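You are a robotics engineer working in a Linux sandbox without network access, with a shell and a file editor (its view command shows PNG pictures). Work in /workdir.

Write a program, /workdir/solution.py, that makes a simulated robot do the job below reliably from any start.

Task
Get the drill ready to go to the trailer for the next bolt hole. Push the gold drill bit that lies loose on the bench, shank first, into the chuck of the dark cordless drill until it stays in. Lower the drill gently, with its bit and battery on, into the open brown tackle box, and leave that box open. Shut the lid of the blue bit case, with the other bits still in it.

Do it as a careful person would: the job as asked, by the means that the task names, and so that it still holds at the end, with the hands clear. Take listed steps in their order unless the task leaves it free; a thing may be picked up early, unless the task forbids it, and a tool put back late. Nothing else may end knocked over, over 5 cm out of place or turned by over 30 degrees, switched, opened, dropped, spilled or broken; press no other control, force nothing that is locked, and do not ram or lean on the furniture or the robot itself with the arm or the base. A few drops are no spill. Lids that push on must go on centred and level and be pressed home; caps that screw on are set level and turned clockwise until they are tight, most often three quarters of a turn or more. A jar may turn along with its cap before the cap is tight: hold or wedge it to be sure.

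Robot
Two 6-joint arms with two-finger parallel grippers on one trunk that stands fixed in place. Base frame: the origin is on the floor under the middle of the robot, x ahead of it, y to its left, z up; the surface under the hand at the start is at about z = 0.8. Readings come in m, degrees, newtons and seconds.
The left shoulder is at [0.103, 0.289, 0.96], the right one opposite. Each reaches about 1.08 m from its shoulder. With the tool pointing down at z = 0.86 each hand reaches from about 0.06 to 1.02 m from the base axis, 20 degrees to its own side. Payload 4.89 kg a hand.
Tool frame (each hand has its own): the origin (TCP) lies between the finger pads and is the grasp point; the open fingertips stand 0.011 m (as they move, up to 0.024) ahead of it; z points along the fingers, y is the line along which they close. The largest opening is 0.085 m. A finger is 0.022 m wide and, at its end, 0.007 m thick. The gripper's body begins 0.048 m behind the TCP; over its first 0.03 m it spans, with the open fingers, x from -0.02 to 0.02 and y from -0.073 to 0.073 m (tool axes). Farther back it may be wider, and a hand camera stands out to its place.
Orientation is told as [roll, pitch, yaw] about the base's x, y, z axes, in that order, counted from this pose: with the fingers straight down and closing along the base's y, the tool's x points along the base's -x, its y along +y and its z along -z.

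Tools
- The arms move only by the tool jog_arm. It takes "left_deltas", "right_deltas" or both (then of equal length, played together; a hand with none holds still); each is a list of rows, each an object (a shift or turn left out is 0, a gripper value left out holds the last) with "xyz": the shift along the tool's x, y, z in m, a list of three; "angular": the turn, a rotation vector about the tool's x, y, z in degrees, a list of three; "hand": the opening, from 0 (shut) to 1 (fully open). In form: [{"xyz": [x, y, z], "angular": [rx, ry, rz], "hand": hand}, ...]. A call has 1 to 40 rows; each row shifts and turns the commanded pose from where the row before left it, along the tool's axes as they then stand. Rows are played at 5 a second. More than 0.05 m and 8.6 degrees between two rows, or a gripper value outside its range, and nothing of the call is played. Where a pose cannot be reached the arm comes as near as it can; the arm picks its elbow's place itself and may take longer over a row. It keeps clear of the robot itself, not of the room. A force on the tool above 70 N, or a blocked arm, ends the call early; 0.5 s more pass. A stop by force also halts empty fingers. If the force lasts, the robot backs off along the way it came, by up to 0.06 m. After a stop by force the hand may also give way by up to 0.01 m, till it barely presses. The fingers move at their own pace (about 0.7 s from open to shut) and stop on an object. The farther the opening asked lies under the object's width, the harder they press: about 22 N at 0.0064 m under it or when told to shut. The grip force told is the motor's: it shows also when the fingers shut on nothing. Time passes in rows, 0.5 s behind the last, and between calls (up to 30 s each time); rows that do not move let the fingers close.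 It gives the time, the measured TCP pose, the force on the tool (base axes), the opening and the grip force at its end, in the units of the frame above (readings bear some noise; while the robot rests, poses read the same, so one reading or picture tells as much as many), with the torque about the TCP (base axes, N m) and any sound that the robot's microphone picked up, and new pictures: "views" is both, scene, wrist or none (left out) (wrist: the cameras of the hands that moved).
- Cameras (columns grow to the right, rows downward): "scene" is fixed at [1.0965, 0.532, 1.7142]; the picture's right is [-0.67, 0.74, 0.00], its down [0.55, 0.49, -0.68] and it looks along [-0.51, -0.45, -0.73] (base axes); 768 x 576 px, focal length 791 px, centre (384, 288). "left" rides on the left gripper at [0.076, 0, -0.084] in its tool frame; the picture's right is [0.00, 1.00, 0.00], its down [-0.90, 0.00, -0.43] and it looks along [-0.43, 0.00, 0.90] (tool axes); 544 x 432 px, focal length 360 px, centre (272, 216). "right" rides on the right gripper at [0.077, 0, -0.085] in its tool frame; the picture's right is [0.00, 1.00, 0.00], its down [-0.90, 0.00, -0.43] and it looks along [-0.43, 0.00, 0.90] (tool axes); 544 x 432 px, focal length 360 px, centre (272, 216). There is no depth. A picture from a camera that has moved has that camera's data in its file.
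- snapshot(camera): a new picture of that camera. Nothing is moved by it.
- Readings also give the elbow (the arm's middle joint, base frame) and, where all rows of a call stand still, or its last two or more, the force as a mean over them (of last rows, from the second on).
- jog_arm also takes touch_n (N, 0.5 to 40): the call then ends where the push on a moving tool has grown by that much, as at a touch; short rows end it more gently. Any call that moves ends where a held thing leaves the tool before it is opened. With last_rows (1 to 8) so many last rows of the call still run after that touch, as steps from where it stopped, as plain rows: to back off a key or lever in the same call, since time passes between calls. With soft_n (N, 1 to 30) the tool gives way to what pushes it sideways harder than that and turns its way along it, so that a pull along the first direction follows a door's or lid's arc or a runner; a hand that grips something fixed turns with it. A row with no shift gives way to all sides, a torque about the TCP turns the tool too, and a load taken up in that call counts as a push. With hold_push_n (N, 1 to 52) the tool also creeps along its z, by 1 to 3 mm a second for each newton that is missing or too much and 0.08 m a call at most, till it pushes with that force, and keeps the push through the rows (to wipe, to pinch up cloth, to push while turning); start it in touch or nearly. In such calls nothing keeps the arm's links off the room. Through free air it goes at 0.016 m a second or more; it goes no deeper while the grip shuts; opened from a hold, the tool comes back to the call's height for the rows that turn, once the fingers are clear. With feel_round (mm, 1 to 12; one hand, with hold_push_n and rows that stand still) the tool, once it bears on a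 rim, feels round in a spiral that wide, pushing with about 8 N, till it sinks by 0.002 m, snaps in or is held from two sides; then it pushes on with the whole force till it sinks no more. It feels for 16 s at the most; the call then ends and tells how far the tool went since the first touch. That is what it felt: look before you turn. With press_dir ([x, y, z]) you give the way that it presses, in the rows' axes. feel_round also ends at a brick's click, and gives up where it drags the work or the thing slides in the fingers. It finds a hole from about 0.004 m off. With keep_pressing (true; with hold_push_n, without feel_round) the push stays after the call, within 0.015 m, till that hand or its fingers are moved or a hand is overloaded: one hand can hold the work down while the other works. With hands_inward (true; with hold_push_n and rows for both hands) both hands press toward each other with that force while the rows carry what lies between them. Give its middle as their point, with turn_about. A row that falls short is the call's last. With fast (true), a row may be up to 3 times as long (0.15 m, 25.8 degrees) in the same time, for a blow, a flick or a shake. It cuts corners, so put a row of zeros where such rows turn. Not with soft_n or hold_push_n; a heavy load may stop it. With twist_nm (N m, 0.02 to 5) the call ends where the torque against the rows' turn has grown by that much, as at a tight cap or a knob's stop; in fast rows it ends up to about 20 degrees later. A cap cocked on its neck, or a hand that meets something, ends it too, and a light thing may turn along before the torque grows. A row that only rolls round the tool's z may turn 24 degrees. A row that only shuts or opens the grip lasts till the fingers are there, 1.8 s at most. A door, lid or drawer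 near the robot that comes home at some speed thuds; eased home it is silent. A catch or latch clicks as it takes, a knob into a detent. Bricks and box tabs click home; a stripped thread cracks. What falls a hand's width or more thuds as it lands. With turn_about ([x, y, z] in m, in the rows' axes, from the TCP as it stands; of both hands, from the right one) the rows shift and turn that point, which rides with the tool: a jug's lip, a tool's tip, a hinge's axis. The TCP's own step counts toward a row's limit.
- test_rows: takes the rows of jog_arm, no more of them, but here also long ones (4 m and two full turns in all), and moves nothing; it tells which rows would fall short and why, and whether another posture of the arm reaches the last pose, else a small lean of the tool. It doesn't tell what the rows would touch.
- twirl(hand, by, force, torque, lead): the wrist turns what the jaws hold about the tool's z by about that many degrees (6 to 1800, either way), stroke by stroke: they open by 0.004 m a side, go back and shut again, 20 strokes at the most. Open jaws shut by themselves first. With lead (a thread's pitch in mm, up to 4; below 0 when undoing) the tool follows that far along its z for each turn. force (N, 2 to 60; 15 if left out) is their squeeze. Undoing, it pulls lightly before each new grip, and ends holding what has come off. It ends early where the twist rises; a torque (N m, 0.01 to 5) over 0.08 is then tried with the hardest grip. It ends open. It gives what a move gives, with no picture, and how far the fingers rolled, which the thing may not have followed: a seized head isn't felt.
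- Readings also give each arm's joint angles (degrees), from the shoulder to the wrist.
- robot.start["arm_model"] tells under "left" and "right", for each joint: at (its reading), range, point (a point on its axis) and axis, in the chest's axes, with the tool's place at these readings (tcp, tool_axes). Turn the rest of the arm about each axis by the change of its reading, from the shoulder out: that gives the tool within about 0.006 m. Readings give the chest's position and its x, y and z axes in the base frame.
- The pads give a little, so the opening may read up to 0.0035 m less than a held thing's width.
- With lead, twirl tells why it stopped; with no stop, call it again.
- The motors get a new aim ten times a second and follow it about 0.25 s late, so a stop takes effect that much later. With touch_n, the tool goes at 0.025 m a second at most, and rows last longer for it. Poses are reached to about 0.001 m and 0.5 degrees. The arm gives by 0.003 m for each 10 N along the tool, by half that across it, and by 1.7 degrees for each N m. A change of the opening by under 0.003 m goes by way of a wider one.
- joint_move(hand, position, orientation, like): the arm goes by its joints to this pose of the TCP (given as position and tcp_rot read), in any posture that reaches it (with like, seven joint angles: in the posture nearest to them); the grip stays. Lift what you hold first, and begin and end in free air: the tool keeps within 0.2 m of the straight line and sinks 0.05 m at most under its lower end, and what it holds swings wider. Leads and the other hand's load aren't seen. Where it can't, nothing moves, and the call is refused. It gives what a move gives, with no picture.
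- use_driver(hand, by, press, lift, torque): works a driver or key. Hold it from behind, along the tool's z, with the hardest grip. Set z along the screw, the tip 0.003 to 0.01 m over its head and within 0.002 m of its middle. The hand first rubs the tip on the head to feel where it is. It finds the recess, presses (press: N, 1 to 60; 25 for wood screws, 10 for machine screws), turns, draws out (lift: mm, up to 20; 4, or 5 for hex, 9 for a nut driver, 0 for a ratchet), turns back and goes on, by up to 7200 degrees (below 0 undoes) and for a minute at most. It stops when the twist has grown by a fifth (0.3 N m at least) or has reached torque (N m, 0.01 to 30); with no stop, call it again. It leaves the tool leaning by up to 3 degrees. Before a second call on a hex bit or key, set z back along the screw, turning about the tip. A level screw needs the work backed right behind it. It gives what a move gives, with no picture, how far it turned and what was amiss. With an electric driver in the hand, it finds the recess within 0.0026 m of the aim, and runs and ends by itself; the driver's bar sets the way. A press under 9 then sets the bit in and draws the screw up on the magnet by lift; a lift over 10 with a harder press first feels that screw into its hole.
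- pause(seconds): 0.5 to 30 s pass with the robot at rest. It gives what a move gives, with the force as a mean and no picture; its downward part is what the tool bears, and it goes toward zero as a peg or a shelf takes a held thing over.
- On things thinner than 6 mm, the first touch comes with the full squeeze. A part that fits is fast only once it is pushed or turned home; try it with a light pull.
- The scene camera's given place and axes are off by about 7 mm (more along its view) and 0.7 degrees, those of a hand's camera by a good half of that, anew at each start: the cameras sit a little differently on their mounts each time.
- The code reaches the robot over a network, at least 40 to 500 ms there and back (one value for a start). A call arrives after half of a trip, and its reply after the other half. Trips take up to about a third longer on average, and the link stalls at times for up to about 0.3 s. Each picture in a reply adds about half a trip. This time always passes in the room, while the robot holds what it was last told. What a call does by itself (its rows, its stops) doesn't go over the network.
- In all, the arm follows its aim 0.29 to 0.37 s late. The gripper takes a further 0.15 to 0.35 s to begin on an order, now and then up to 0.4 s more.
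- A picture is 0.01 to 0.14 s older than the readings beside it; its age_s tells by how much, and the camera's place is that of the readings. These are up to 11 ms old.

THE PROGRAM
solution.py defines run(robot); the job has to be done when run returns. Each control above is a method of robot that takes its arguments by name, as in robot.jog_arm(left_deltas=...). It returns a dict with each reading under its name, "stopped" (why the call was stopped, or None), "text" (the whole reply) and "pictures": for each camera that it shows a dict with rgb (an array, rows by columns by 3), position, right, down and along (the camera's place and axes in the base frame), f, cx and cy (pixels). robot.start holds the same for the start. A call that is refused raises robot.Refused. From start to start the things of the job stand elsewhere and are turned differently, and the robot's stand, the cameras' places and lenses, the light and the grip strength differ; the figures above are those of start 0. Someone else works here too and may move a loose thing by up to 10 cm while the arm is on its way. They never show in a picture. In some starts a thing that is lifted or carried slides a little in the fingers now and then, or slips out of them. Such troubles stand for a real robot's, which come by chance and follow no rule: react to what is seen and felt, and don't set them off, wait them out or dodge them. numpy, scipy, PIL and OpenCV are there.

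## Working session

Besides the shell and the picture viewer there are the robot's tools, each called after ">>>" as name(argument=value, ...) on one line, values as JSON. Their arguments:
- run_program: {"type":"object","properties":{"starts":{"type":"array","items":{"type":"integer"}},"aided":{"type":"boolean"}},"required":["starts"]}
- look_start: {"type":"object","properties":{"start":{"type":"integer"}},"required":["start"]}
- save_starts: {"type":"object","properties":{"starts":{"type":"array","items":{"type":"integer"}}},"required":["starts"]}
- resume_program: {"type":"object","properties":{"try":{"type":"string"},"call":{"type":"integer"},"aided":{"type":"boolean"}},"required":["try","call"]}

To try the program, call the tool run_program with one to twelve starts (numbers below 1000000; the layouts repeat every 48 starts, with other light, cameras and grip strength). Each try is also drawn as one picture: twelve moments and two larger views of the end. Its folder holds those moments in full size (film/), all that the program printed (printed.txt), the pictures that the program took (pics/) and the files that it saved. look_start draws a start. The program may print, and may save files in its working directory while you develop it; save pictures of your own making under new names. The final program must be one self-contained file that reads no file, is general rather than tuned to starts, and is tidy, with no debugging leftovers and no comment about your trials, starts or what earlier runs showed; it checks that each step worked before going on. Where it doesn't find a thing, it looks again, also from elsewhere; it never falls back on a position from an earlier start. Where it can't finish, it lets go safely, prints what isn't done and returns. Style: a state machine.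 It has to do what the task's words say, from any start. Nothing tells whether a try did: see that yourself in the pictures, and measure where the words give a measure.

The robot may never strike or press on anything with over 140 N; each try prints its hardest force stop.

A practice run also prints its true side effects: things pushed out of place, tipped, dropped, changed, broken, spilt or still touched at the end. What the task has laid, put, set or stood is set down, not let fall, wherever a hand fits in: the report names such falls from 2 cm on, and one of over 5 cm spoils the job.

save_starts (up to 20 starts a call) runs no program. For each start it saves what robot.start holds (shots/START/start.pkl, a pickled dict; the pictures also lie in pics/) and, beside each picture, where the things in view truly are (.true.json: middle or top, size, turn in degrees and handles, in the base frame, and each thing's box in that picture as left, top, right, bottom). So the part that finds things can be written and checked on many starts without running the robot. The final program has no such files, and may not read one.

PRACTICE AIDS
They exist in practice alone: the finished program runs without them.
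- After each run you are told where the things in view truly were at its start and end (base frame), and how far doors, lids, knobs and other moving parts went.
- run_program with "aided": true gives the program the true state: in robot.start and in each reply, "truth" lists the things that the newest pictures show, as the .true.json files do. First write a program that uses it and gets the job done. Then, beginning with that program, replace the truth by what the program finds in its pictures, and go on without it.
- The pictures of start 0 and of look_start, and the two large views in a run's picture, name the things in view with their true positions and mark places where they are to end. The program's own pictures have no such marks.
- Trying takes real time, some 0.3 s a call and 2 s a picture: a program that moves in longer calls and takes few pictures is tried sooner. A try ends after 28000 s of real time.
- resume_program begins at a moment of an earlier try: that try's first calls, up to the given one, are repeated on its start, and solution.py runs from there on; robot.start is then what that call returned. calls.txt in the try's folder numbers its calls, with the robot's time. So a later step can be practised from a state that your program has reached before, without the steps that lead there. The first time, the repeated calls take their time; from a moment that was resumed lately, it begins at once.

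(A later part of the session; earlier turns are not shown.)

>>> run_program(starts=[17,15,16,18,19,20,21,22,23,24], aided=true)

```text
start 17: the program ran to its end; ended at 786 s after 333 calls; force stops 0; side effects: none; picture: runs/032_start17/film.png
truly, at the start (base frame, m): drill chuck middle [0.778, -0.022, 0.948], turned to -0.0 degrees (shut 0.0, open 360.0); black cordless drill middle [0.802, 0.003, 0.86], turned 135.0 degrees; blue bit case lid middle [0.737, 0.281, 0.888], turned to 112.0 degrees (shut 0.0, open 112.0); drill clutch ring middle [0.77, -0.03, 0.913], turned to 0.0 degrees (shut 0.0, open 120.0); thickest drill bit middle [0.771, 0.168, 0.809], turned -135.0 degrees; drill speed switch middle [0.738, -0.063, 0.891], slid to 0.0 (shut 0.0, open 0.01); drill trigger middle [0.801, 0.002, 0.886], slid to -0.0 (shut 0.0, open 0.008); drill direction switch middle [0.781, -0.011, 0.873], slid to 0.005 (shut -0.005, open 0.005); thick drill bit middle [0.795, 0.184, 0.808], turned -135.0 degrees; large drill bit middle [0.505, -0.081, 0.805], turned -135.0 degrees; blue bit case middle [0.811, 0.207, 0.811], turned -135.0 degrees; medium drill bit middle [0.82, 0.198, 0.807], turned -135.0 degrees
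truly, at the end (base frame, m): drill chuck middle [0.97, -0.306, 0.952], turned to -0.5 degrees (shut 0.0, open 360.0); black cordless drill middle [0.944, -0.284, 0.864], turned -131.0 degrees; blue bit case lid middle [0.815, 0.203, 0.826], turned to -0.0 degrees (shut 0.0, open 112.0)
truly, parts that move: drill chuck turns from 0 (shut) to 360 (open) degrees: -0 at the start, -0.5 to -0 on the way, -0.5 at the end; blue bit case lid turns from 0 (shut) to 112 (open) degrees: 112 at the start, -0 to 112 on the way, -0 at the end; drill clutch ring turns from 0 (shut) to 120 (open) degrees: 0 at the start, 0 to 0 on the way, 0 at the end; drill speed switch slides from 0 (shut) to 10 (open) mm: 0 at the start, 0 to 0 on the way, 0 at the end; drill trigger slides from 0 (shut) to 8 (open) mm: -0 at the start, -0 to -0 on the way, -0 at the end; drill direction switch slides from -5 (shut) to 5 (open) mm: 5 at the start, 5 to 5 on the way, 5 at the end; blue bit case latch slides from 0 (shut) to 22 (open) mm: 2.9 at the start, 2.9 to 2.9 on the way, 2.9 at the end; tackle box lid turns from 0 (shut) to 98 (open) degrees: 98 at the start, 98 to 98 on the way, 98 at the end
The job is done. / calls 333 setbacks 0 t 786

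start 15: the program ran to its end; ended at 604 s after 271 calls; force stops 0; side effects: none; picture: runs/032_start15/film.png
truly, at the start (base frame, m): drill chuck middle [0.552, 0.1, 0.948], turned to -0.0 degrees (shut 0.0, open 360.0); black cordless drill middle [0.517, 0.101, 0.86], turned -92.0 degrees; tackle box top [0.761, -0.235, 0.804], turned 166.0 degrees; blue bit case lid middle [0.702, 0.316, 0.888], turned to 112.0 degrees (shut 0.0, open 112.0); tackle box lid middle [0.623, -0.202, 1.136], turned to 98.0 degrees (shut 0.0, open 98.0); drill clutch ring middle [0.564, 0.099, 0.913], turned to 0.0 degrees (shut 0.0, open 120.0); brown tackle box middle [0.757, -0.234, 0.895], turned 166.0 degrees; drill speed switch middle [0.609, 0.098, 0.891], slid to 0.0 (shut 0.0, open 0.01); large drill bit middle [0.47, -0.045, 0.805], turned -135.0 degrees; drill trigger middle [0.518, 0.101, 0.886], slid to -0.0 (shut 0.0, open 0.008); drill direction switch middle [0.542, 0.095, 0.873], slid to 0.005 (shut -0.005, open 0.005); thickest drill bit middle [0.736, 0.203, 0.809], turned -135.0 degrees; thick drill bit middle [0.759, 0.219, 0.808], turned -135.0 degrees; blue bit case middle [0.776, 0.243, 0.811], turned -135.0 degrees; medium drill bit middle [0.785, 0.233, 0.807], turned -135.0 degrees; thin drill bit middle [0.807, 0.251, 0.806], turned -135.0 degrees
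truly, at the end (base frame, m): drill chuck middle [0.821, -0.185, 0.952], turned to 7.5 degrees (shut 0.0, open 360.0); black cordless drill middle [0.798, -0.21, 0.864], turned -42.0 degrees; tackle box top [0.761, -0.235, 0.804], turned 166.0 degrees; blue bit case lid middle [0.78, 0.238, 0.826], turned to -0.0 degrees (shut 0.0, open 112.0)
truly, parts that move: drill chuck turns from 0 (shut) to 360 (open) degrees: -0 at the start, -0.2 to 7.5 on the way, 7.5 at the end; blue bit case lid turns from 0 (shut) to 112 (open) degrees: 112 at the start, -0 to 112 on the way, -0 at the end; tackle box lid turns from 0 (shut) to 98 (open) degrees: 98 at the start, 98 to 98 on the way, 98 at the end; drill clutch ring turns from 0 (shut) to 120 (open) degrees: 0 at the start, 0 to 0 on the way, 0 at the end; drill speed switch slides from 0 (shut) to 10 (open) mm: 0 at the start, 0 to 0 on the way, 0 at the end; drill trigger slides from 0 (shut) to 8 (open) mm: -0 at the start, -0 to -0 on the way, -0 at the end; drill direction switch slides from -5 (shut) to 5 (open) mm: 5 at the start, 5 to 5 on the way, 5 at the end; blue bit case latch slides from 0 (shut) to 22 (open) mm: 0 at the start, 0 to 0 on the way, 0 at the end
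The job is done. / calls 271 setbacks 0 t 604

start 16: the program ran to its end; ended at 800 s after 358 calls; force stops 0; side effects: none; picture: runs/032_start16/film.png
truly, at the start (base frame, m): drill chuck middle [0.667, 0.019, 0.948], turned to -0.0 degrees (shut 0.0, open 360.0); black cordless drill middle [0.636, 0.005, 0.86], turned -65.0 degrees; tackle box top [0.882, -0.307, 0.804], turned 17.0 degrees; blue bit case lid middle [0.737, 0.281, 0.888], turned to 112.0 degrees (shut 0.0, open 112.0); drill battery middle [0.522, -0.049, 0.864], turned -65.0 degrees; drill trigger middle [0.637, 0.005, 0.886], slid to -0.0 (shut 0.0, open 0.008); drill clutch ring middle [0.678, 0.025, 0.913], turned to 0.0 degrees (shut 0.0, open 120.0); drill direction switch middle [0.66, 0.011, 0.873], slid to 0.005 (shut -0.005, open 0.005); large drill bit middle [0.505, -0.081, 0.805], turned -135.0 degrees
truly, at the end (base frame, m): drill chuck middle [0.942, -0.343, 0.952], turned to -0.6 degrees (shut 0.0, open 360.0); black cordless drill middle [0.914, -0.323, 0.864], turned -126.0 degrees; tackle box top [0.882, -0.307, 0.804], turned 17.0 degrees; blue bit case lid middle [0.815, 0.203, 0.826], turned to -0.0 degrees (shut 0.0, open 112.0)
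truly, parts that move: drill chuck turns from 0 (shut) to 360 (open) degrees: -0 at the start, -0.7 to -0 on the way, -0.6 at the end; blue bit case lid turns from 0 (shut) to 112 (open) degrees: 112 at the start, -0 to 112 on the way, -0 at the end; drill trigger slides from 0 (shut) to 8 (open) mm: -0 at the start, -0 to -0 on the way, -0 at the end; drill clutch ring turns from 0 (shut) to 120 (open) degrees: 0 at the start, 0 to 0 on the way, 0 at the end; drill direction switch slides from -5 (shut) to 5 (open) mm: 5 at the start, 5 to 5 on the way, 5 at the end; tackle box lid turns from 0 (shut) to 98 (open) degrees: 98 at the start, 98 to 98 on the way, 98 at the end; blue bit case latch slides from 0 (shut) to 22 (open) mm: 0 at the start, 0 to 0 on the way, 0 at the end; drill speed switch slides from 0 (shut) to 10 (open) mm: 0 at the start, 0 to 0 on the way, 0 at the end
The job is done. / calls 358 setbacks 0 t 800

start 18: the program ran to its end; ended at 800 s after 350 calls; force stops 0; side effects: none; picture: runs/032_start18/film.png
truly, at the start (base frame, m): drill chuck middle [0.514, 0.125, 0.948], turned to -0.0 degrees (shut 0.0, open 360.0); black cordless drill middle [0.519, 0.091, 0.86], turned 9.0 degrees; tackle box top [0.798, -0.271, 0.804], turned 116.0 degrees; blue bit case lid middle [0.737, 0.281, 0.888], turned to 112.0 degrees (shut 0.0, open 112.0); tackle box lid middle [0.735, -0.143, 1.136], turned to 98.0 degrees (shut 0.0, open 98.0); drill battery middle [0.538, -0.034, 0.864], turned 9.0 degrees; drill trigger middle [0.519, 0.092, 0.886], slid to -0.0 (shut 0.0, open 0.008); drill clutch ring middle [0.513, 0.137, 0.913], turned to 0.0 degrees (shut 0.0, open 120.0); large drill bit middle [0.505,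 -0.081, 0.805], turned -135.0 degrees; drill direction switch middle [0.521, 0.116, 0.873], slid to 0.005 (shut -0.005, open 0.005); drill speed switch middle [0.506, 0.182, 0.891], slid to 0.0 (shut 0.0, open 0.01); brown tackle box middle [0.797, -0.267, 0.895], turned 116.0 degrees
truly, at the end (base frame, m): drill chuck middle [0.83, -0.203, 0.952], turned to -0.1 degrees (shut 0.0, open 360.0); black cordless drill middle [0.815, -0.233, 0.864], turned -27.0 degrees; blue bit case lid middle [0.815, 0.203, 0.826], turned to -0.0 degrees (shut 0.0, open 112.0)
truly, parts that move: drill chuck turns from 0 (shut) to 360 (open) degrees: -0 at the start, -0.4 to -0 on the way, -0.1 at the end; blue bit case lid turns from 0 (shut) to 112 (open) degrees: 112 at the start, -0 to 112 on the way, -0 at the end; tackle box lid turns from 0 (shut) to 98 (open) degrees: 98 at the start, 98 to 98 on the way, 98 at the end; drill trigger slides from 0 (shut) to 8 (open) mm: -0 at the start, -0 to -0 on the way, -0 at the end; drill clutch ring turns from 0 (shut) to 120 (open) degrees: 0 at the start, 0 to 0 on the way, 0 at the end; drill direction switch slides from -5 (shut) to 5 (open) mm: 5 at the start, 5 to 5 on the way, 5 at the end; drill speed switch slides from 0 (shut) to 10 (open) mm: 0 at the start, 0 to 0 on the way, 0 at the end; blue bit case latch slides from 0 (shut) to 22 (open) mm: 0 at the start, 0 to 0 on the way, 0 at the end
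The job is done. / calls 350 setbacks 0 t 800

start 19: the program ran to its end; ended at 780 s after 339 calls; force stops 0; side effects: none; picture: runs/032_start19/film.png
truly, at the start (base frame, m): drill chuck middle [0.548, 0.106, 0.948], turned to -0.0 degrees (shut 0.0, open 360.0); black cordless drill middle [0.58, 0.118, 0.86], turned 109.0 degrees; tackle box top [0.813, -0.308, 0.804], turned 132.0 degrees; blue bit case lid middle [0.703, 0.317, 0.888], turned to 112.0 degrees (shut 0.0, open 112.0); tackle box lid middle [0.718, -0.203, 1.136], turned to 98.0 degrees (shut 0.0, open 98.0); drill clutch ring middle [0.537, 0.102, 0.913], turned to 0.0 degrees (shut 0.0, open 120.0); drill trigger middle [0.58, 0.117, 0.886], slid to -0.0 (shut 0.0, open 0.008); drill speed switch middle [0.494, 0.088, 0.891], slid to 0.0 (shut 0.0, open 0.01); drill direction switch middle [0.556, 0.114, 0.873], slid to 0.005 (shut -0.005, open 0.005); drill battery middle [0.7, 0.159, 0.864], turned 109.0 degrees; large drill bit middle [0.47, -0.045, 0.805], turned -135.0 degrees; thickest drill bit middle [0.736, 0.204, 0.809], turned -135.0 degrees; thick drill bit middle [0.76, 0.22, 0.808], turned -135.0 degrees; blue bit case middle [0.776, 0.243, 0.811], turned -135.0 degrees
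truly, at the end (base frame, m): drill chuck middle [0.822, -0.231, 0.952], turned to -0.3 degrees (shut 0.0, open 360.0); black cordless drill middle [0.816, -0.265, 0.864], turned -11.0 degrees; blue bit case lid middle [0.781, 0.239, 0.826], turned to -0.0 degrees (shut 0.0, open 112.0)
truly, parts that move: drill chuck turns from 0 (shut) to 360 (open) degrees: -0 at the start, -0.3 to -0 on the way, -0.3 at the end; blue bit case lid turns from 0 (shut) to 112 (open) degrees: 112 at the start, -0 to 112 on the way, -0 at the end; tackle box lid turns from 0 (shut) to 98 (open) degrees: 98 at the start, 98 to 98 on the way, 98 at the end; drill clutch ring turns from 0 (shut) to 120 (open) degrees: 0 at the start, 0 to 0 on the way, 0 at the end; drill trigger slides from 0 (shut) to 8 (open) mm: -0 at the start, -0 to -0 on the way, -0 at the end; drill speed switch slides from 0 (shut) to 10 (open) mm: 0 at the start, 0 to 0 on the way, 0 at the end; drill direction switch slides from -5 (shut) to 5 (open) mm: 5 at the start, 5 to 5 on the way, 5 at the end; blue bit case latch slides from 0 (shut) to 22 (open) mm: 0 at the start, 0 to 0 on the way, 0 at the end
The job is done. / calls 339 setbacks 0 t 780

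start 20: the program ran to its end; ended at 633 s after 286 calls; force stops 0; side effects: none; picture: runs/032_start20/film.png
truly, at the start (base frame, m): drill chuck middle [0.397, 0.14, 0.948], turned to -0.0 degrees (shut 0.0, open 360.0); black cordless drill middle [0.427, 0.125, 0.86], turned 62.0 degrees; tackle box top [0.656, -0.132, 0.804], turned 43.0 degrees; blue bit case lid middle [0.667, 0.352, 0.888], turned to 112.0 degrees (shut 0.0, open 112.0); tackle box lid middle [0.76, -0.034, 1.136], turned to 98.0 degrees (shut 0.0, open 98.0); brown tackle box middle [0.659, -0.129, 0.895], turned 43.0 degrees; drill clutch ring middle [0.386, 0.146, 0.913], turned to 0.0 degrees (shut 0.0, open 120.0); thickest drill bit middle [0.701, 0.238, 0.809], turned -135.0 degrees; thick drill bit middle [0.724, 0.255, 0.808], turned -135.0 degrees; blue bit case middle [0.74, 0.278, 0.811], turned -135.0 degrees; medium drill bit middle [0.75, 0.269, 0.807], turned -135.0 degrees; drill trigger middle [0.426, 0.125, 0.886], slid to -0.0 (shut 0.0, open 0.008); thin drill bit middle [0.772, 0.286, 0.806], turned -135.0 degrees; drill direction switch middle [0.408, 0.14, 0.873], slid to 0.005 (shut -0.005, open 0.005); thinnest drill bit middle [0.795, 0.302, 0.806], turned -135.0 degrees; blue bit case latch middle [0.774, 0.191, 0.818], slid to 0.0 (shut 0.0, open 0.022)
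truly, at the end (base frame, m): drill chuck middle [0.727, -0.14, 0.952], turned to -0.3 degrees (shut 0.0, open 360.0); black cordless drill middle [0.694, -0.134, 0.864], turned -101.0 degrees; blue bit case lid middle [0.745, 0.274, 0.826], turned to -0.0 degrees (shut 0.0, open 112.0)
truly, parts that move: drill chuck turns from 0 (shut) to 360 (open) degrees: -0 at the start, -0.3 to 0.2 on the way, -0.3 at the end; blue bit case lid turns from 0 (shut) to 112 (open) degrees: 112 at the start, -0 to 112 on the way, -0 at the end; tackle box lid turns from 0 (shut) to 98 (open) degrees: 98 at the start, 98 to 98 on the way, 98 at the end; drill clutch ring turns from 0 (shut) to 120 (open) degrees: 0 at the start, 0 to 0 on the way, 0 at the end; drill trigger slides from 0 (shut) to 8 (open) mm: -0 at the start, -0 to -0 on the way, -0 at the end; drill direction switch slides from -5 (shut) to 5 (open) mm: 5 at the start, 5 to 5 on the way, 5 at the end; blue bit case latch slides from 0 (shut) to 22 (open) mm: 0 at the start, 0 to 0 on the way, 0 at the end; drill speed switch slides from 0 (shut) to 10 (open) mm: 0 at the start, 0 to 0 on the way, 0 at the end
The job is done. / calls 286 setbacks 0 t 633

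start 21: the program ran to its end; ended at 636 s after 299 calls; force stops 0; side effects: none; picture: runs/032_start21/film.png
truly, at the start (base frame, m): drill chuck middle [0.67, 0.02, 0.948], turned to -0.0 degrees (shut 0.0, open 360.0); black cordless drill middle [0.695, -0.004, 0.86], turned 46.0 degrees; blue bit case lid middle [0.702, 0.316, 0.888], turned to 112.0 degrees (shut 0.0, open 112.0); drill clutch ring middle [0.661, 0.028, 0.913], turned to 0.0 degrees (shut 0.0, open 120.0); drill trigger middle [0.694, -0.003, 0.886], slid to -0.0 (shut 0.0, open 0.008); drill speed switch middle [0.629, 0.06, 0.891], slid to 0.0 (shut 0.0, open 0.01); drill direction switch middle [0.68, 0.017, 0.873], slid to 0.005 (shut -0.005, open 0.005); drill battery middle [0.786, -0.092, 0.864], turned 46.0 degrees; large drill bit middle [0.47, -0.045, 0.805], turned -135.0 degrees; blue bit case middle [0.776, 0.243, 0.811], turned -135.0 degrees; thick drill bit middle [0.759, 0.219, 0.808], turned -135.0 degrees; thickest drill bit middle [0.736, 0.203, 0.809], turned -135.0 degrees; medium drill bit middle [0.785, 0.233, 0.807], turned -135.0 degrees; thin drill bit middle [0.807, 0.251, 0.806], turned -135.0 degrees; thinnest drill bit middle [0.83, 0.267, 0.806], turned -135.0 degrees; brown tackle box middle [0.947, -0.222, 0.895], turned -50.0 degrees
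truly, at the end (base frame, m): drill chuck middle [1.02, -0.219, 0.952], turned to 0.1 degrees (shut 0.0, open 360.0); black cordless drill middle [0.986, -0.219, 0.864], turned -89.0 degrees; blue bit case lid middle [0.78, 0.238, 0.826], turned to -0.0 degrees (shut 0.0, open 112.0)
truly, parts that move: drill chuck turns from 0 (shut) to 360 (open) degrees: -0 at the start, -0 to 0.2 on the way, 0.1 at the end; blue bit case lid turns from 0 (shut) to 112 (open) degrees: 112 at the start, -0 to 112 on the way, -0 at the end; drill clutch ring turns from 0 (shut) to 120 (open) degrees: 0 at the start, 0 to 0 on the way, 0 at the end; drill trigger slides from 0 (shut) to 8 (open) mm: -0 at the start, -0 to -0 on the way, -0 at the end; drill speed switch slides from 0 (shut) to 10 (open) mm: 0 at the start, 0 to 0 on the way, 0 at the end; drill direction switch slides from -5 (shut) to 5 (open) mm: 5 at the start, 5 to 5 on the way, 5 at the end; blue bit case latch slides from 0 (shut) to 22 (open) mm: 0 at the start, 0 to 0 on the way, -0 at the end; tackle box lid turns from 0 (shut) to 98 (open) degrees: 98 at the start, 98 to 98 on the way, 98 at the end
The job is done. / calls 299 setbacks 0 t 636

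start 22: the program ran to its end; ended at 781 s after 338 calls; force stops 0; side effects: none; picture: runs/032_start22/film.png
truly, at the start (base frame, m): drill chuck middle [0.422, 0.066, 0.948], turned to -0.0 degrees (shut 0.0, open 360.0); black cordless drill middle [0.455, 0.072, 0.86], turned 100.0 degrees; tackle box top [0.78, -0.295, 0.804], turned -12.0 degrees; blue bit case lid middle [0.702, 0.246, 0.888], turned to 112.0 degrees (shut 0.0, open 112.0); drill battery middle [0.58, 0.095, 0.864], turned 100.0 degrees; drill clutch ring middle [0.41, 0.064, 0.913], turned to 0.0 degrees (shut 0.0, open 120.0); drill trigger middle [0.455, 0.072, 0.886], slid to -0.0 (shut 0.0, open 0.008); large drill bit middle [0.47, -0.116, 0.805], turned -135.0 degrees; drill direction switch middle [0.43, 0.073, 0.873], slid to 0.005 (shut -0.005, open 0.005); brown tackle box middle [0.784, -0.296, 0.895], turned -12.0 degrees; thickest drill bit middle [0.736, 0.132, 0.809], turned -135.0 degrees; tackle box lid middle [0.919, -0.324, 1.136], turned to 98.0 degrees (shut 0.0, open 98.0); thick drill bit middle [0.759, 0.148, 0.808], turned -135.0 degrees; blue bit case middle [0.776, 0.172, 0.811], turned -135.0 degrees; medium drill bit middle [0.785, 0.163, 0.807], turned -135.0 degrees; thin drill bit middle [0.807, 0.18, 0.806], turned -135.0 degrees
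truly, at the end (base frame, m): drill chuck middle [0.814, -0.362, 0.952], turned to 0.5 degrees (shut 0.0, open 360.0); black cordless drill middle [0.8, -0.331, 0.864], turned -156.0 degrees; tackle box top [0.78, -0.295, 0.804], turned -12.0 degrees; blue bit case lid middle [0.78, 0.168, 0.826], turned to -0.0 degrees (shut 0.0, open 112.0)
truly, parts that move: drill chuck turns from 0 (shut) to 360 (open) degrees: -0 at the start, -0 to 0.6 on the way, 0.5 at the end; blue bit case lid turns from 0 (shut) to 112 (open) degrees: 112 at the start, -0 to 112 on the way, -0 at the end; drill clutch ring turns from 0 (shut) to 120 (open) degrees: 0 at the start, 0 to 0 on the way, 0 at the end; drill trigger slides from 0 (shut) to 8 (open) mm: -0 at the start, -0 to -0 on the way, -0 at the end; drill direction switch slides from -5 (shut) to 5 (open) mm: 5 at the start, 5 to 5 on the way, 5 at the end; tackle box lid turns from 0 (shut) to 98 (open) degrees: 98 at the start, 98 to 98 on the way, 98 at the end; drill speed switch slides from 0 (shut) to 10 (open) mm: 0 at the start, 0 to 0 on the way, 0 at the end; blue bit case latch slides from 0 (shut) to 22 (open) mm: 0 at the start, 0 to 0 on the way, 0 at the end
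The job is done. / calls 338 setbacks 0 t 781

start 23: the program ran to its end; ended at 914 s after 427 calls; force stops 0; side effects: none; picture: runs/032_start23/film.png
truly, at the start (base frame, m): drill chuck middle [0.65, 0.099, 0.948], turned to -0.0 degrees (shut 0.0, open 360.0); black cordless drill middle [0.668, 0.07, 0.86], turned 31.0 degrees; tackle box top [0.972, -0.08, 0.804], turned -37.0 degrees; blue bit case lid middle [0.737, 0.352, 0.888], turned to 112.0 degrees (shut 0.0, open 112.0); drill speed switch middle [0.62, 0.148, 0.891], slid to 0.0 (shut 0.0, open 0.01); drill clutch ring middle [0.644, 0.109, 0.913], turned to 0.0 degrees (shut 0.0, open 120.0); large drill bit middle [0.505, -0.01, 0.805], turned -135.0 degrees; drill direction switch middle [0.659, 0.093, 0.873], slid to 0.005 (shut -0.005, open 0.005); drill trigger middle [0.667, 0.07, 0.886], slid to -0.0 (shut 0.0, open 0.008); drill battery middle [0.733, -0.039, 0.864], turned 31.0 degrees
truly, at the end (base frame, m): drill chuck middle [0.97, 0.002, 0.952], turned to 0.2 degrees (shut 0.0, open 360.0); black cordless drill middle [0.967, -0.032, 0.864], turned -5.0 degrees; tackle box top [0.972, -0.08, 0.804], turned -37.0 degrees; blue bit case lid middle [0.815, 0.274, 0.826], turned to -0.0 degrees (shut 0.0, open 112.0)
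truly, parts that move: drill chuck turns from 0 (shut) to 360 (open) degrees: -0 at the start, -0.2 to 0.2 on the way, 0.2 at the end; blue bit case lid turns from 0 (shut) to 112 (open) degrees: 112 at the start, -0 to 112 on the way, -0 at the end; drill speed switch slides from 0 (shut) to 10 (open) mm: 0 at the start, 0 to 0 on the way, 0 at the end; drill clutch ring turns from 0 (shut) to 120 (open) degrees: 0 at the start, 0 to 0 on the way, 0 at the end; drill direction switch slides from -5 (shut) to 5 (open) mm: 5 at the start, 5 to 5 on the way, 5 at the end; drill trigger slides from 0 (shut) to 8 (open) mm: -0 at the start, -0 to -0 on the way, -0 at the end; blue bit case latch slides from 0 (shut) to 22 (open) mm: 0 at the start, 0 to 0 on the way, 0 at the end; tackle box lid turns from 0 (shut) to 98 (open) degrees: 98 at the start, 98 to 98 on the way, 98 at the end
Setback: the bit does not stay in the chuck / The job is done. / calls 427 setbacks 1 t 914

start 24: the program ran to its end; ended at 799 s after 340 calls; force stops 0; side effects: none; picture: runs/032_start24/film.png
truly, at the start (base frame, m): drill chuck middle [0.51, 0.176, 0.948], turned to -0.0 degrees (shut 0.0, open 360.0); black cordless drill middle [0.542, 0.187, 0.86], turned 109.0 degrees; tackle box top [0.815, -0.15, 0.804], turned 15.0 degrees; blue bit case lid middle [0.729, 0.345, 0.888], turned to 112.0 degrees (shut 0.0, open 112.0); drill clutch ring middle [0.498, 0.172, 0.913], turned to 0.0 degrees (shut 0.0, open 120.0); drill speed switch middle [0.456, 0.157, 0.891], slid to 0.0 (shut 0.0, open 0.01); drill trigger middle [0.541, 0.187, 0.886], slid to -0.0 (shut 0.0, open 0.008); drill direction switch middle [0.517, 0.184, 0.873], slid to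 0.005 (shut -0.005, open 0.005); large drill bit middle [0.47, -0.045, 0.805], turned -135.0 degrees; drill battery middle [0.661, 0.23, 0.864], turned 109.0 degrees
truly, at the end (base frame, m): drill chuck middle [0.873, -0.194, 0.952], turned to 0.2 degrees (shut 0.0, open 360.0); black cordless drill middle [0.847, -0.172, 0.864], turned -129.0 degrees; tackle box top [0.815, -0.15, 0.804], turned 15.0 degrees; blue bit case lid middle [0.79, 0.254, 0.826], turned to -0.0 degrees (shut 0.0, open 112.0)
truly, parts that move: drill chuck turns from 0 (shut) to 360 (open) degrees: -0 at the start, -0 to 0.3 on the way, 0.2 at the end; blue bit case lid turns from 0 (shut) to 112 (open) degrees: 112 at the start, -0 to 112 on the way, -0 at the end; drill clutch ring turns from 0 (shut) to 120 (open) degrees: 0 at the start, 0 to 0 on the way, -0 at the end; drill speed switch slides from 0 (shut) to 10 (open) mm: 0 at the start, 0 to 0 on the way, 0 at the end; drill trigger slides from 0 (shut) to 8 (open) mm: -0 at the start, -0 to -0 on the way, -0 at the end; drill direction switch slides from -5 (shut) to 5 (open) mm: 5 at the start, 5 to 5 on the way, 5 at the end; tackle box lid turns from 0 (shut) to 98 (open) degrees: 98 at the start, 98 to 98 on the way, 98 at the end; blue bit case latch slides from 0 (shut) to 22 (open) mm: 0 at the start, 0 to 0 on the way, 0 at the end
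The job is done. / calls 340 setbacks 0 t 799
```

```bash
cd /workdir && ls && wc -l src/*.py && ls runs | tail -15 && cat tools/mk.sh
```

```text
pics
runs
shots
solution.py
src
start0
tmp
tools
   118 src/a_geometry.py
    86 src/b_arm.py
   111 src/c_things.py
   150 src/d_plan.py
   100 src/e_driver.py
   234 src/f_views.py
   303 src/g_find.py
   296 src/h_tasks.py
   244 src/i_lookout.py
   337 src/j_job.py
  1979 total
030_start14
030_start17
030_start30
030_start9
031_start11
032_start15
032_start16
032_start17
032_start18
032_start19
032_start20
032_start21
032_start22
032_start23
032_start24
#!/bin/bash
# "mk.sh dev" builds the program with the logging harness, "mk.sh" the plain one
cd /workdir
python - "$1" <<'PY'
import glob,sys,re,ast
src='\n\n'.join(open(f).read().rstrip('\n')+'\n' for f in sorted(glob.glob('src/[a-z]_*.py')))
if sys.argv[1]=='dev':
    job=src[src.index('class Job('):]
    names=[n for n in re.findall(r'    def (\w+)\(self\):',job) if re.search(r'self\.%s\b(?!\()'%n,job)]
    src+='\nSTATES=%r\n'%names+open('tools/dev2.py').read()
ast.parse(src); open('solution.py','w').write(src)
PY
```

```bash
cd /workdir && cat src/j_job.py
```

```text
# ======================================================================================
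# The job as a state machine: each state is a method that returns the next one.
# ======================================================================================

MOST_SETBACKS, MOST_STEPS = 14, 120
SHUT_ANGLE = 4.0
DRILL_WEIGHT = 13.0
GIVE = 0.0002  # about how far the arm yields to a newton
PROBES = [apply(turn(EZ, angle), radius * EX) for radius, step in ((0, 360), (0.003, 60), (0.0056, 30))
          for angle in range(0, 360, step)]
BACKWARDS = pose(np.outer(np.arange(6) * -0.01, EZ))


class Job(Lookout):
    def __init__(self, robot):
        super().__init__(robot)
        self.setbacks, self.way_out = 0, {hand: [] for hand in HANDS}
        self.take = self.leave = self.bit_plan = None
        self.fumbled = self.fast = self.stowed = self.shut = False

    def run(self):
        state = self.get_ready
        for _ in range(MOST_STEPS):
            try:
                state = state()
            except Exception as trouble:
                print(f"Setback: {trouble}")
                self.setbacks += 1
                state = self.recover
            if state is None or self.setbacks > MOST_SETBACKS + 4:
                break
        self.finish()

    # ---- Getting the picture and deciding ----

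    def get_ready(self):
        for hand in HANDS:
            self.lead(hand, [pose((SAFE_HEIGHT - self.tool(hand)[2, 3]) * EZ) @ self.tool(hand)], 1.0)
            self.grip(hand, FULL_OPENING)
        return self.survey

    def survey(self):
        """Finds all things anew, and with them how much of the job is done."""
        hands, self.stowed = self.free_hands(), False
        if self.scene is None:
            views = self.explore(LOOKOUTS[0] + LOOKOUTS[1 + self.setbacks % 2] * (self.setbacks > 0))
        else:
            views = self.look_round(hands, LOOKOUTS[0])
        missing = set(self.locate_all(hands, views)) - {"bit"}
        if self.load is not None:
            return self.decide
        if missing:
            self.scene, self.setbacks = None, self.setbacks + 2
            raise Setback("not found: " + ", ".join(missing))
        self.scene = replace(self.scene, fitted=self.scene.bit is None and self.sees_bit_in_chuck(views))
        if self.fast and not self.scene.fitted:
            self.fast = False
            raise Setback("the bit is not seen in the chuck")
        self.stowed = self.fast and self.boxed("drill")
        return self.decide

    def decide(self):
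        """Chooses the next step. What is still in a hand after a setback is first set down."""
        giving_up = self.setbacks >= MOST_SETBACKS
        if self.holds("bit"):
            return self.lay_bit_down
        if self.holds("drill"):
            self.leave = self.scene.best_leaving(self.take, self.fumbled or giving_up)
            return self.carry_drill
        self.park(*HANDS)
        if giving_up or (self.stowed and self.shut):
            return None
        if self.stowed:
            return self.shut_case
        if self.scene.fitted and not self.fast and self.scene.drill.rest == ON_BACK:
            return self.retake_bit
        self.setbacks += 4 * (self.scene.bit is None and not self.scene.fitted)
        move = self.scene.best_move()
        if move is not None:
            self.take, self.leave = move
            return self.take_drill
        self.bit_plan = self.scene.best_bit_grasp()[1] if self.scene.drill.rest == ON_BACK else None
        if self.bit_plan is None:
            raise Setback("no way to go on was found")
        return self.pick_bit

    def recover(self):
        """Sees whether the load is still held and backs out of where the trouble was. Later plans avoid
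        that place, until trouble with both hands parked shows that no other plan is left."""
        if self.load is not None:
            self.force(self.load.hand)
            if self.opening(self.load.hand) < (0.02 if self.holds("drill") else 0.004):
                self.load = None
        if self.scene is not None:
            away = [(hand, self.tool(hand)) for hand in HANDS if gap(self.tool(hand), PARKED[hand])[0] > 0.05]
            self.scene = replace(self.scene, mishaps=(*self.scene.mishaps, *away) if away else ())
        for hand in HANDS:
            try:
                self.back_out(hand, touch_n=14)
            finally:
                self.way_out[hand] = []
        return self.get_ready if self.scene is None else self.survey

    def enter(self, hand, track):
        """Goes down a track that leads away from a tight place, and keeps it as the way out."""
        self.way_out[hand] = track
        self.glide(hand, track[::-1])

    def back_out(self, hand, touch_n=8):
        if len(self.way_out[hand]):
            self.glide(hand, self.rest_of(hand, self.way_out[hand]), touch_n + DRILL_WEIGHT * self.holds("drill"))
        self.way_out[hand] = []

    # ---- The bit ----

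    def pick_bit(self):
        hand, track = self.bit_plan
        planned = self.scene.bit
        self.grip(hand, BIT_OPENING)
        self.go(hand, track[-1])
        view = self.look(hand)
        self.check_scene(other_hand(hand), [view])
        for lowest in (1, 0):
            bit = refined(self.scene.bit, [view], self.hulls_but("bit"), reaches=(14, 8, 4, 3))
            self.note(shank_first(bit, [view], self.hulls_but("bit")))
            if bit.support < LEAST_SUPPORT or shift_between(self.scene.bit, planned) > 0.015:
                raise Setback("the bit does not lie as it was taken to")
            way = self.scene.bit.frame @ inverse(planned.frame) @ track
            self.way_out[hand] = way
            self.glide(hand, way[:0:-1] if lowest else way[1::-1])
            self.settle(hand, way[lowest])
            view = self.look(hand) if lowest else None
        self.pinch_bit(hand, inverse(self.tool(hand)) @ self.scene.bit.frame)
        self.back_out(hand)
        return self.present_bit

    def pinch_bit(self, hand, held):
        """Shuts the fingers on the bit, which they centre between them."""
        self.grip(hand, 0)
        if not 0.005 < self.opening(hand) < 0.013:
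            self.grip(hand, BIT_OPENING)
            raise Setback("the fingers missed the bit")
        self.load = Load(hand, "bit", pose(-held[1, 3] * EY) @ held)

    def lay_bit_down(self):
        """Puts the bit back on the bench, from where it can be taken with a known hold."""
        hand = self.load.hand
        self.park(other_hand(hand))
        track = self.scene.best_bit_place(hand, self.load.pose)
        if track is None:
            raise Setback("there is no place for the bit")
        self.go(hand, track[-1])
        self.enter(hand, track[1:])
        self.follow(hand, [pose(-0.002 * EZ) @ track[0]], step=0.002, touch_n=3)
        self.grip(hand, 0.013, BIT_OPENING)
        self.load = None
        self.back_out(hand)
        return self.survey

    def present_bit(self):
        """Brings the bit's shank in front of the chuck."""
        hand, axis = self.load.hand, self.scene.drill.frame[:3, 2]
        self.park(other_hand(hand))
        cost, tool = self.scene.best_insertion(hand, self.load.pose)
        if not np.isfinite(cost):
            raise Setback("the chuck is out of reach")
        self.go(hand, pose(STAND_OFF * axis) @ tool)
        self.check_scene(other_hand(hand), [self.look(hand)])
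        return self.insert_bit

    def find_chuck(self, idle):
        """The chuck's pose, from slanting views of its hole that lie far apart."""
        drill, views = self.scene.drill.frame, []

        def cost_of(rays):
            level = [unit(np.cross(ray, drill[:3, 2])) for ray in (rays, *[view.frame[:3, 2] for view in views])]
            return 25 * np.maximum(np.abs(rays @ drill[:3, 2] + 0.76) - 0.12, 0) + sum(5 * np.abs(level[0] @ old) for old in level[1:])

        for count in range(4):
            views += self.look_at(idle, drill[:3, 3], cost_of)
            chuck = centred_on_hole(drill, views)
            if count and chuck is not None:
                return chuck
        raise Setback("the chuck's hole is not seen")

    def insert_bit(self):
        """Lowers the shank into the chuck; where it lands on the rim, it lifts it and tries a little beside."""
        hand = self.load.hand
        chuck = self.find_chuck(other_hand(hand))
        self.park(other_hand(hand))
        axis, clear, rim = chuck[:3, 2], 0.018, 0.0
        mouth = aimed(chuck[:3, 3], axis, self.load_frame()[:3, 0]) @ inverse(self.load.pose)
        self.enter(hand, raised(mouth, [clear, STAND_OFF], axis))
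        for aside in PROBES:
            aim = pose(chuck[:3, :3] @ aside) @ mouth
            self.settle(hand, pose(clear * axis) @ aim)
            self.way_out[hand] = raised(aim, np.arange(-0.03, STAND_OFF, 0.01), axis)
            if not self.follow(hand, [pose(-(CHUCK_DEPTH + 0.008) * axis) @ aim], step=0.002, touch_n=3):
                raise Setback("the bit went past the chuck")
            self.push_in(hand, axis, 4.5)
            height = (self.tool(hand) - aim)[:3, 3] @ axis
            if rim - height > CHUCK_DEPTH / 2:
                return self.press_bit
            rim = max(rim, height)
            clear = rim + 0.006
            self.follow(hand, [pose((clear - height) * axis) @ self.tool(hand)], step=0.003)
        raise Setback("the bit missed the chuck's mouth")

    def push_in(self, hand, axis, newtons):
        """Inches against an axis, giving way to side forces, up to a force or a snap; tells whether it snapped."""
        side = np.zeros(3)
        for _ in range(25):
            force = self.inch(hand, -0.0012 * axis + GIVE * side)
            side = force - (force @ axis) * axis
            if "snap" in self.reading["text"] or force @ axis > newtons:
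                break
        return "snap" in self.reading["text"]

    def retake_bit(self):
        """Takes hold of a bit that stands in the chuck but has not been tried there."""
        held = inverse(bit_grasps(BIT_RESTS[0])[0][0]) @ BIT_RESTS[0]
        loose = replace(self.scene, fitted=False)
        options = {hand: loose.best_insertion(hand, held) for hand in HANDS}
        hand = min(HANDS, key=lambda hand: options[hand][0])
        track = pose(-CHUCK_DEPTH * loose.drill.frame[:3, 2]) @ options[hand][1] @ BACKWARDS
        self.grip(hand, BIT_OPENING)
        self.go(hand, track[-1])
        self.enter(hand, track)
        self.pinch_bit(hand, held)
        self.scene = loose
        return self.press_bit

    def press_bit(self):
        """Pushes the bit home and tries it with a light pull, a firmer one if no snap was heard."""
        hand, axis = self.load.hand, self.scene.drill.frame[:3, 2]
        self.way_out[hand] = raised(self.tool(hand), np.arange(0, 0.07, 0.01), axis)
        pull = 1.8 if self.push_in(hand, axis, 24) else 3.5
        deepest = self.tool(hand)[:3, 3]
        while self.inch(hand, 0.001 * axis) @ axis > -pull:
            if (self.tool(hand)[:3, 3] - deepest) @ axis > 0.006:
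                raise Setback("the bit does not stay in the chuck")
        self.inch(hand, -0.001 * axis)
        self.grip(hand, BIT_OPENING)
        self.load, self.fast, self.scene = None, True, replace(self.scene, bit=None, fitted=True)
        self.way_out[hand] = self.tool(hand) @ BACKWARDS
        self.back_out(hand)
        return self.survey

    # ---- The drill ----

    def take_drill(self):
        hand, grip = self.take.hand, self.take.grip
        self.grip(hand, grip.opening)
        self.go(hand, self.take.empty[-1])
        views = self.check_scene(other_hand(hand), [self.look(hand)])
        self.note(refined(self.scene.drill, views, self.hulls_but("drill"), reaches=(6, 4, 3), firmness=5))
        self.take = take = least([self.scene.hold(hand, grip, self.scene.drill), (50, self.take)])[1]
        self.enter(hand, take.empty)
        self.settle(hand, take.empty[0])
        self.grip(hand, 0)
        if abs(self.opening(hand) - grip.width) > 0.006:
            self.grip(hand, grip.opening)
            raise Setback("the fingers missed the drill's handle")
        self.load, self.way_out[hand], self.fumbled = Load(hand, "drill", inverse(grip.tool)), take.loaded, False
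        self.back_out(hand)
        if self.force(hand)[2] > -0.6 * DRILL_WEIGHT:
            raise Setback("the drill did not come up")
        return self.carry_drill

    def carry_drill(self):
        """Brings the drill over its new place and makes sure that this is still free."""
        hand = self.load.hand
        self.park(other_hand(hand))
        self.go(hand, self.leave.loaded[-1])
        self.check_scene(other_hand(hand))
        return self.set_drill_down

    def set_drill_down(self):
        """Lowers the drill until its weight is off the hand, and only then lets go."""
        hand, leave, self.fumbled = self.load.hand, self.leave, True
        self.enter(hand, leave.loaded[2:])
        self.way_out[hand] = leave.loaded
        self.follow(hand, [*leave.loaded[1::-1], pose(-0.012 * EZ) @ leave.loaded[0]], step=0.002, touch_n=5)
        if not any(self.inch(hand, -0.0012 * EZ)[2] > -1.5 for _ in range(35)):
            raise Setback("nothing took the drill's weight")
        self.grip(hand, *np.linspace(leave.grip.width + 0.002, leave.grip.opening, 5))
        self.load, self.way_out[hand] = None, leave.empty
        self.note(leave.drill)
        self.back_out(hand)
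        return self.survey

    # ---- The case ----

    def shut_case(self):
        case = self.scene.case
        tracks, own = lid_tracks(case)
        costs = np.array([own + shortage(self.scene.space(hand, 0, skip=["case"], touched=case.blocks[:1])
                                         .room_at(tracks).min(axis=1)) for hand in HANDS])
        if not np.isfinite(costs.min()):
            raise Setback("the case's lid is out of reach")
        h, k = np.unravel_index(costs.argmin(), costs.shape)
        hand, track = HANDS[h], tracks[k]
        self.grip(hand, 0)
        self.go(hand, track[0])
        self.check_scene(other_hand(hand), [self.look(hand)])
        self.enter(hand, track[2::-1])
        self.way_out[hand] = track[::-1]
        self.glide(hand, track[3:-1], touch_n=8)
        self.follow(hand, [pose(-0.006 * EZ) @ track[-1]], step=0.002, touch_n=5)
        height = self.tool(hand)[2, 3] - track[-1][2, 3]
        self.way_out[hand] = raised(self.tool(hand), [0, 0.04, 0.08])
        self.note(Thing("case", (*case.place[:3], 0.0)))
        self.back_out(hand)
        self.grip(hand, FULL_OPENING)
        following = self.survey()
        self.shut = abs(height) < 0.004 and abs(self.scene.case.place[3]) < SHUT_ANGLE
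        if not self.shut:
            raise Setback("the case's lid is not shut")
        return following

    # ---- The end ----

    def finish(self):
        """Sets down, right where it is, what could not be put anywhere else, and tells how far the job got."""
        if self.load is not None:
            hand, start = self.load.hand, self.tool(self.load.hand)
            if self.follow(hand, [pose((BENCH_Z - start[2, 3]) * EZ) @ start], step=0.005, touch_n=8):
                self.grip(hand, FULL_OPENING if self.holds("drill") else BIT_OPENING)
                self.follow(hand, [self.tool(hand) @ pose(-0.08 * EZ)], step=0.005, touch_n=8)
        done = {"put the bit into the chuck": self.fast, "lower the drill into the box": self.stowed,
                "shut the bit case": self.shut}
        undone = [step for step, is_done in done.items() if not is_done]
        print("Not done: " + "; ".join(undone) + "." if undone else "The job is done.")


def run(robot):
    Job(robot).run()
```

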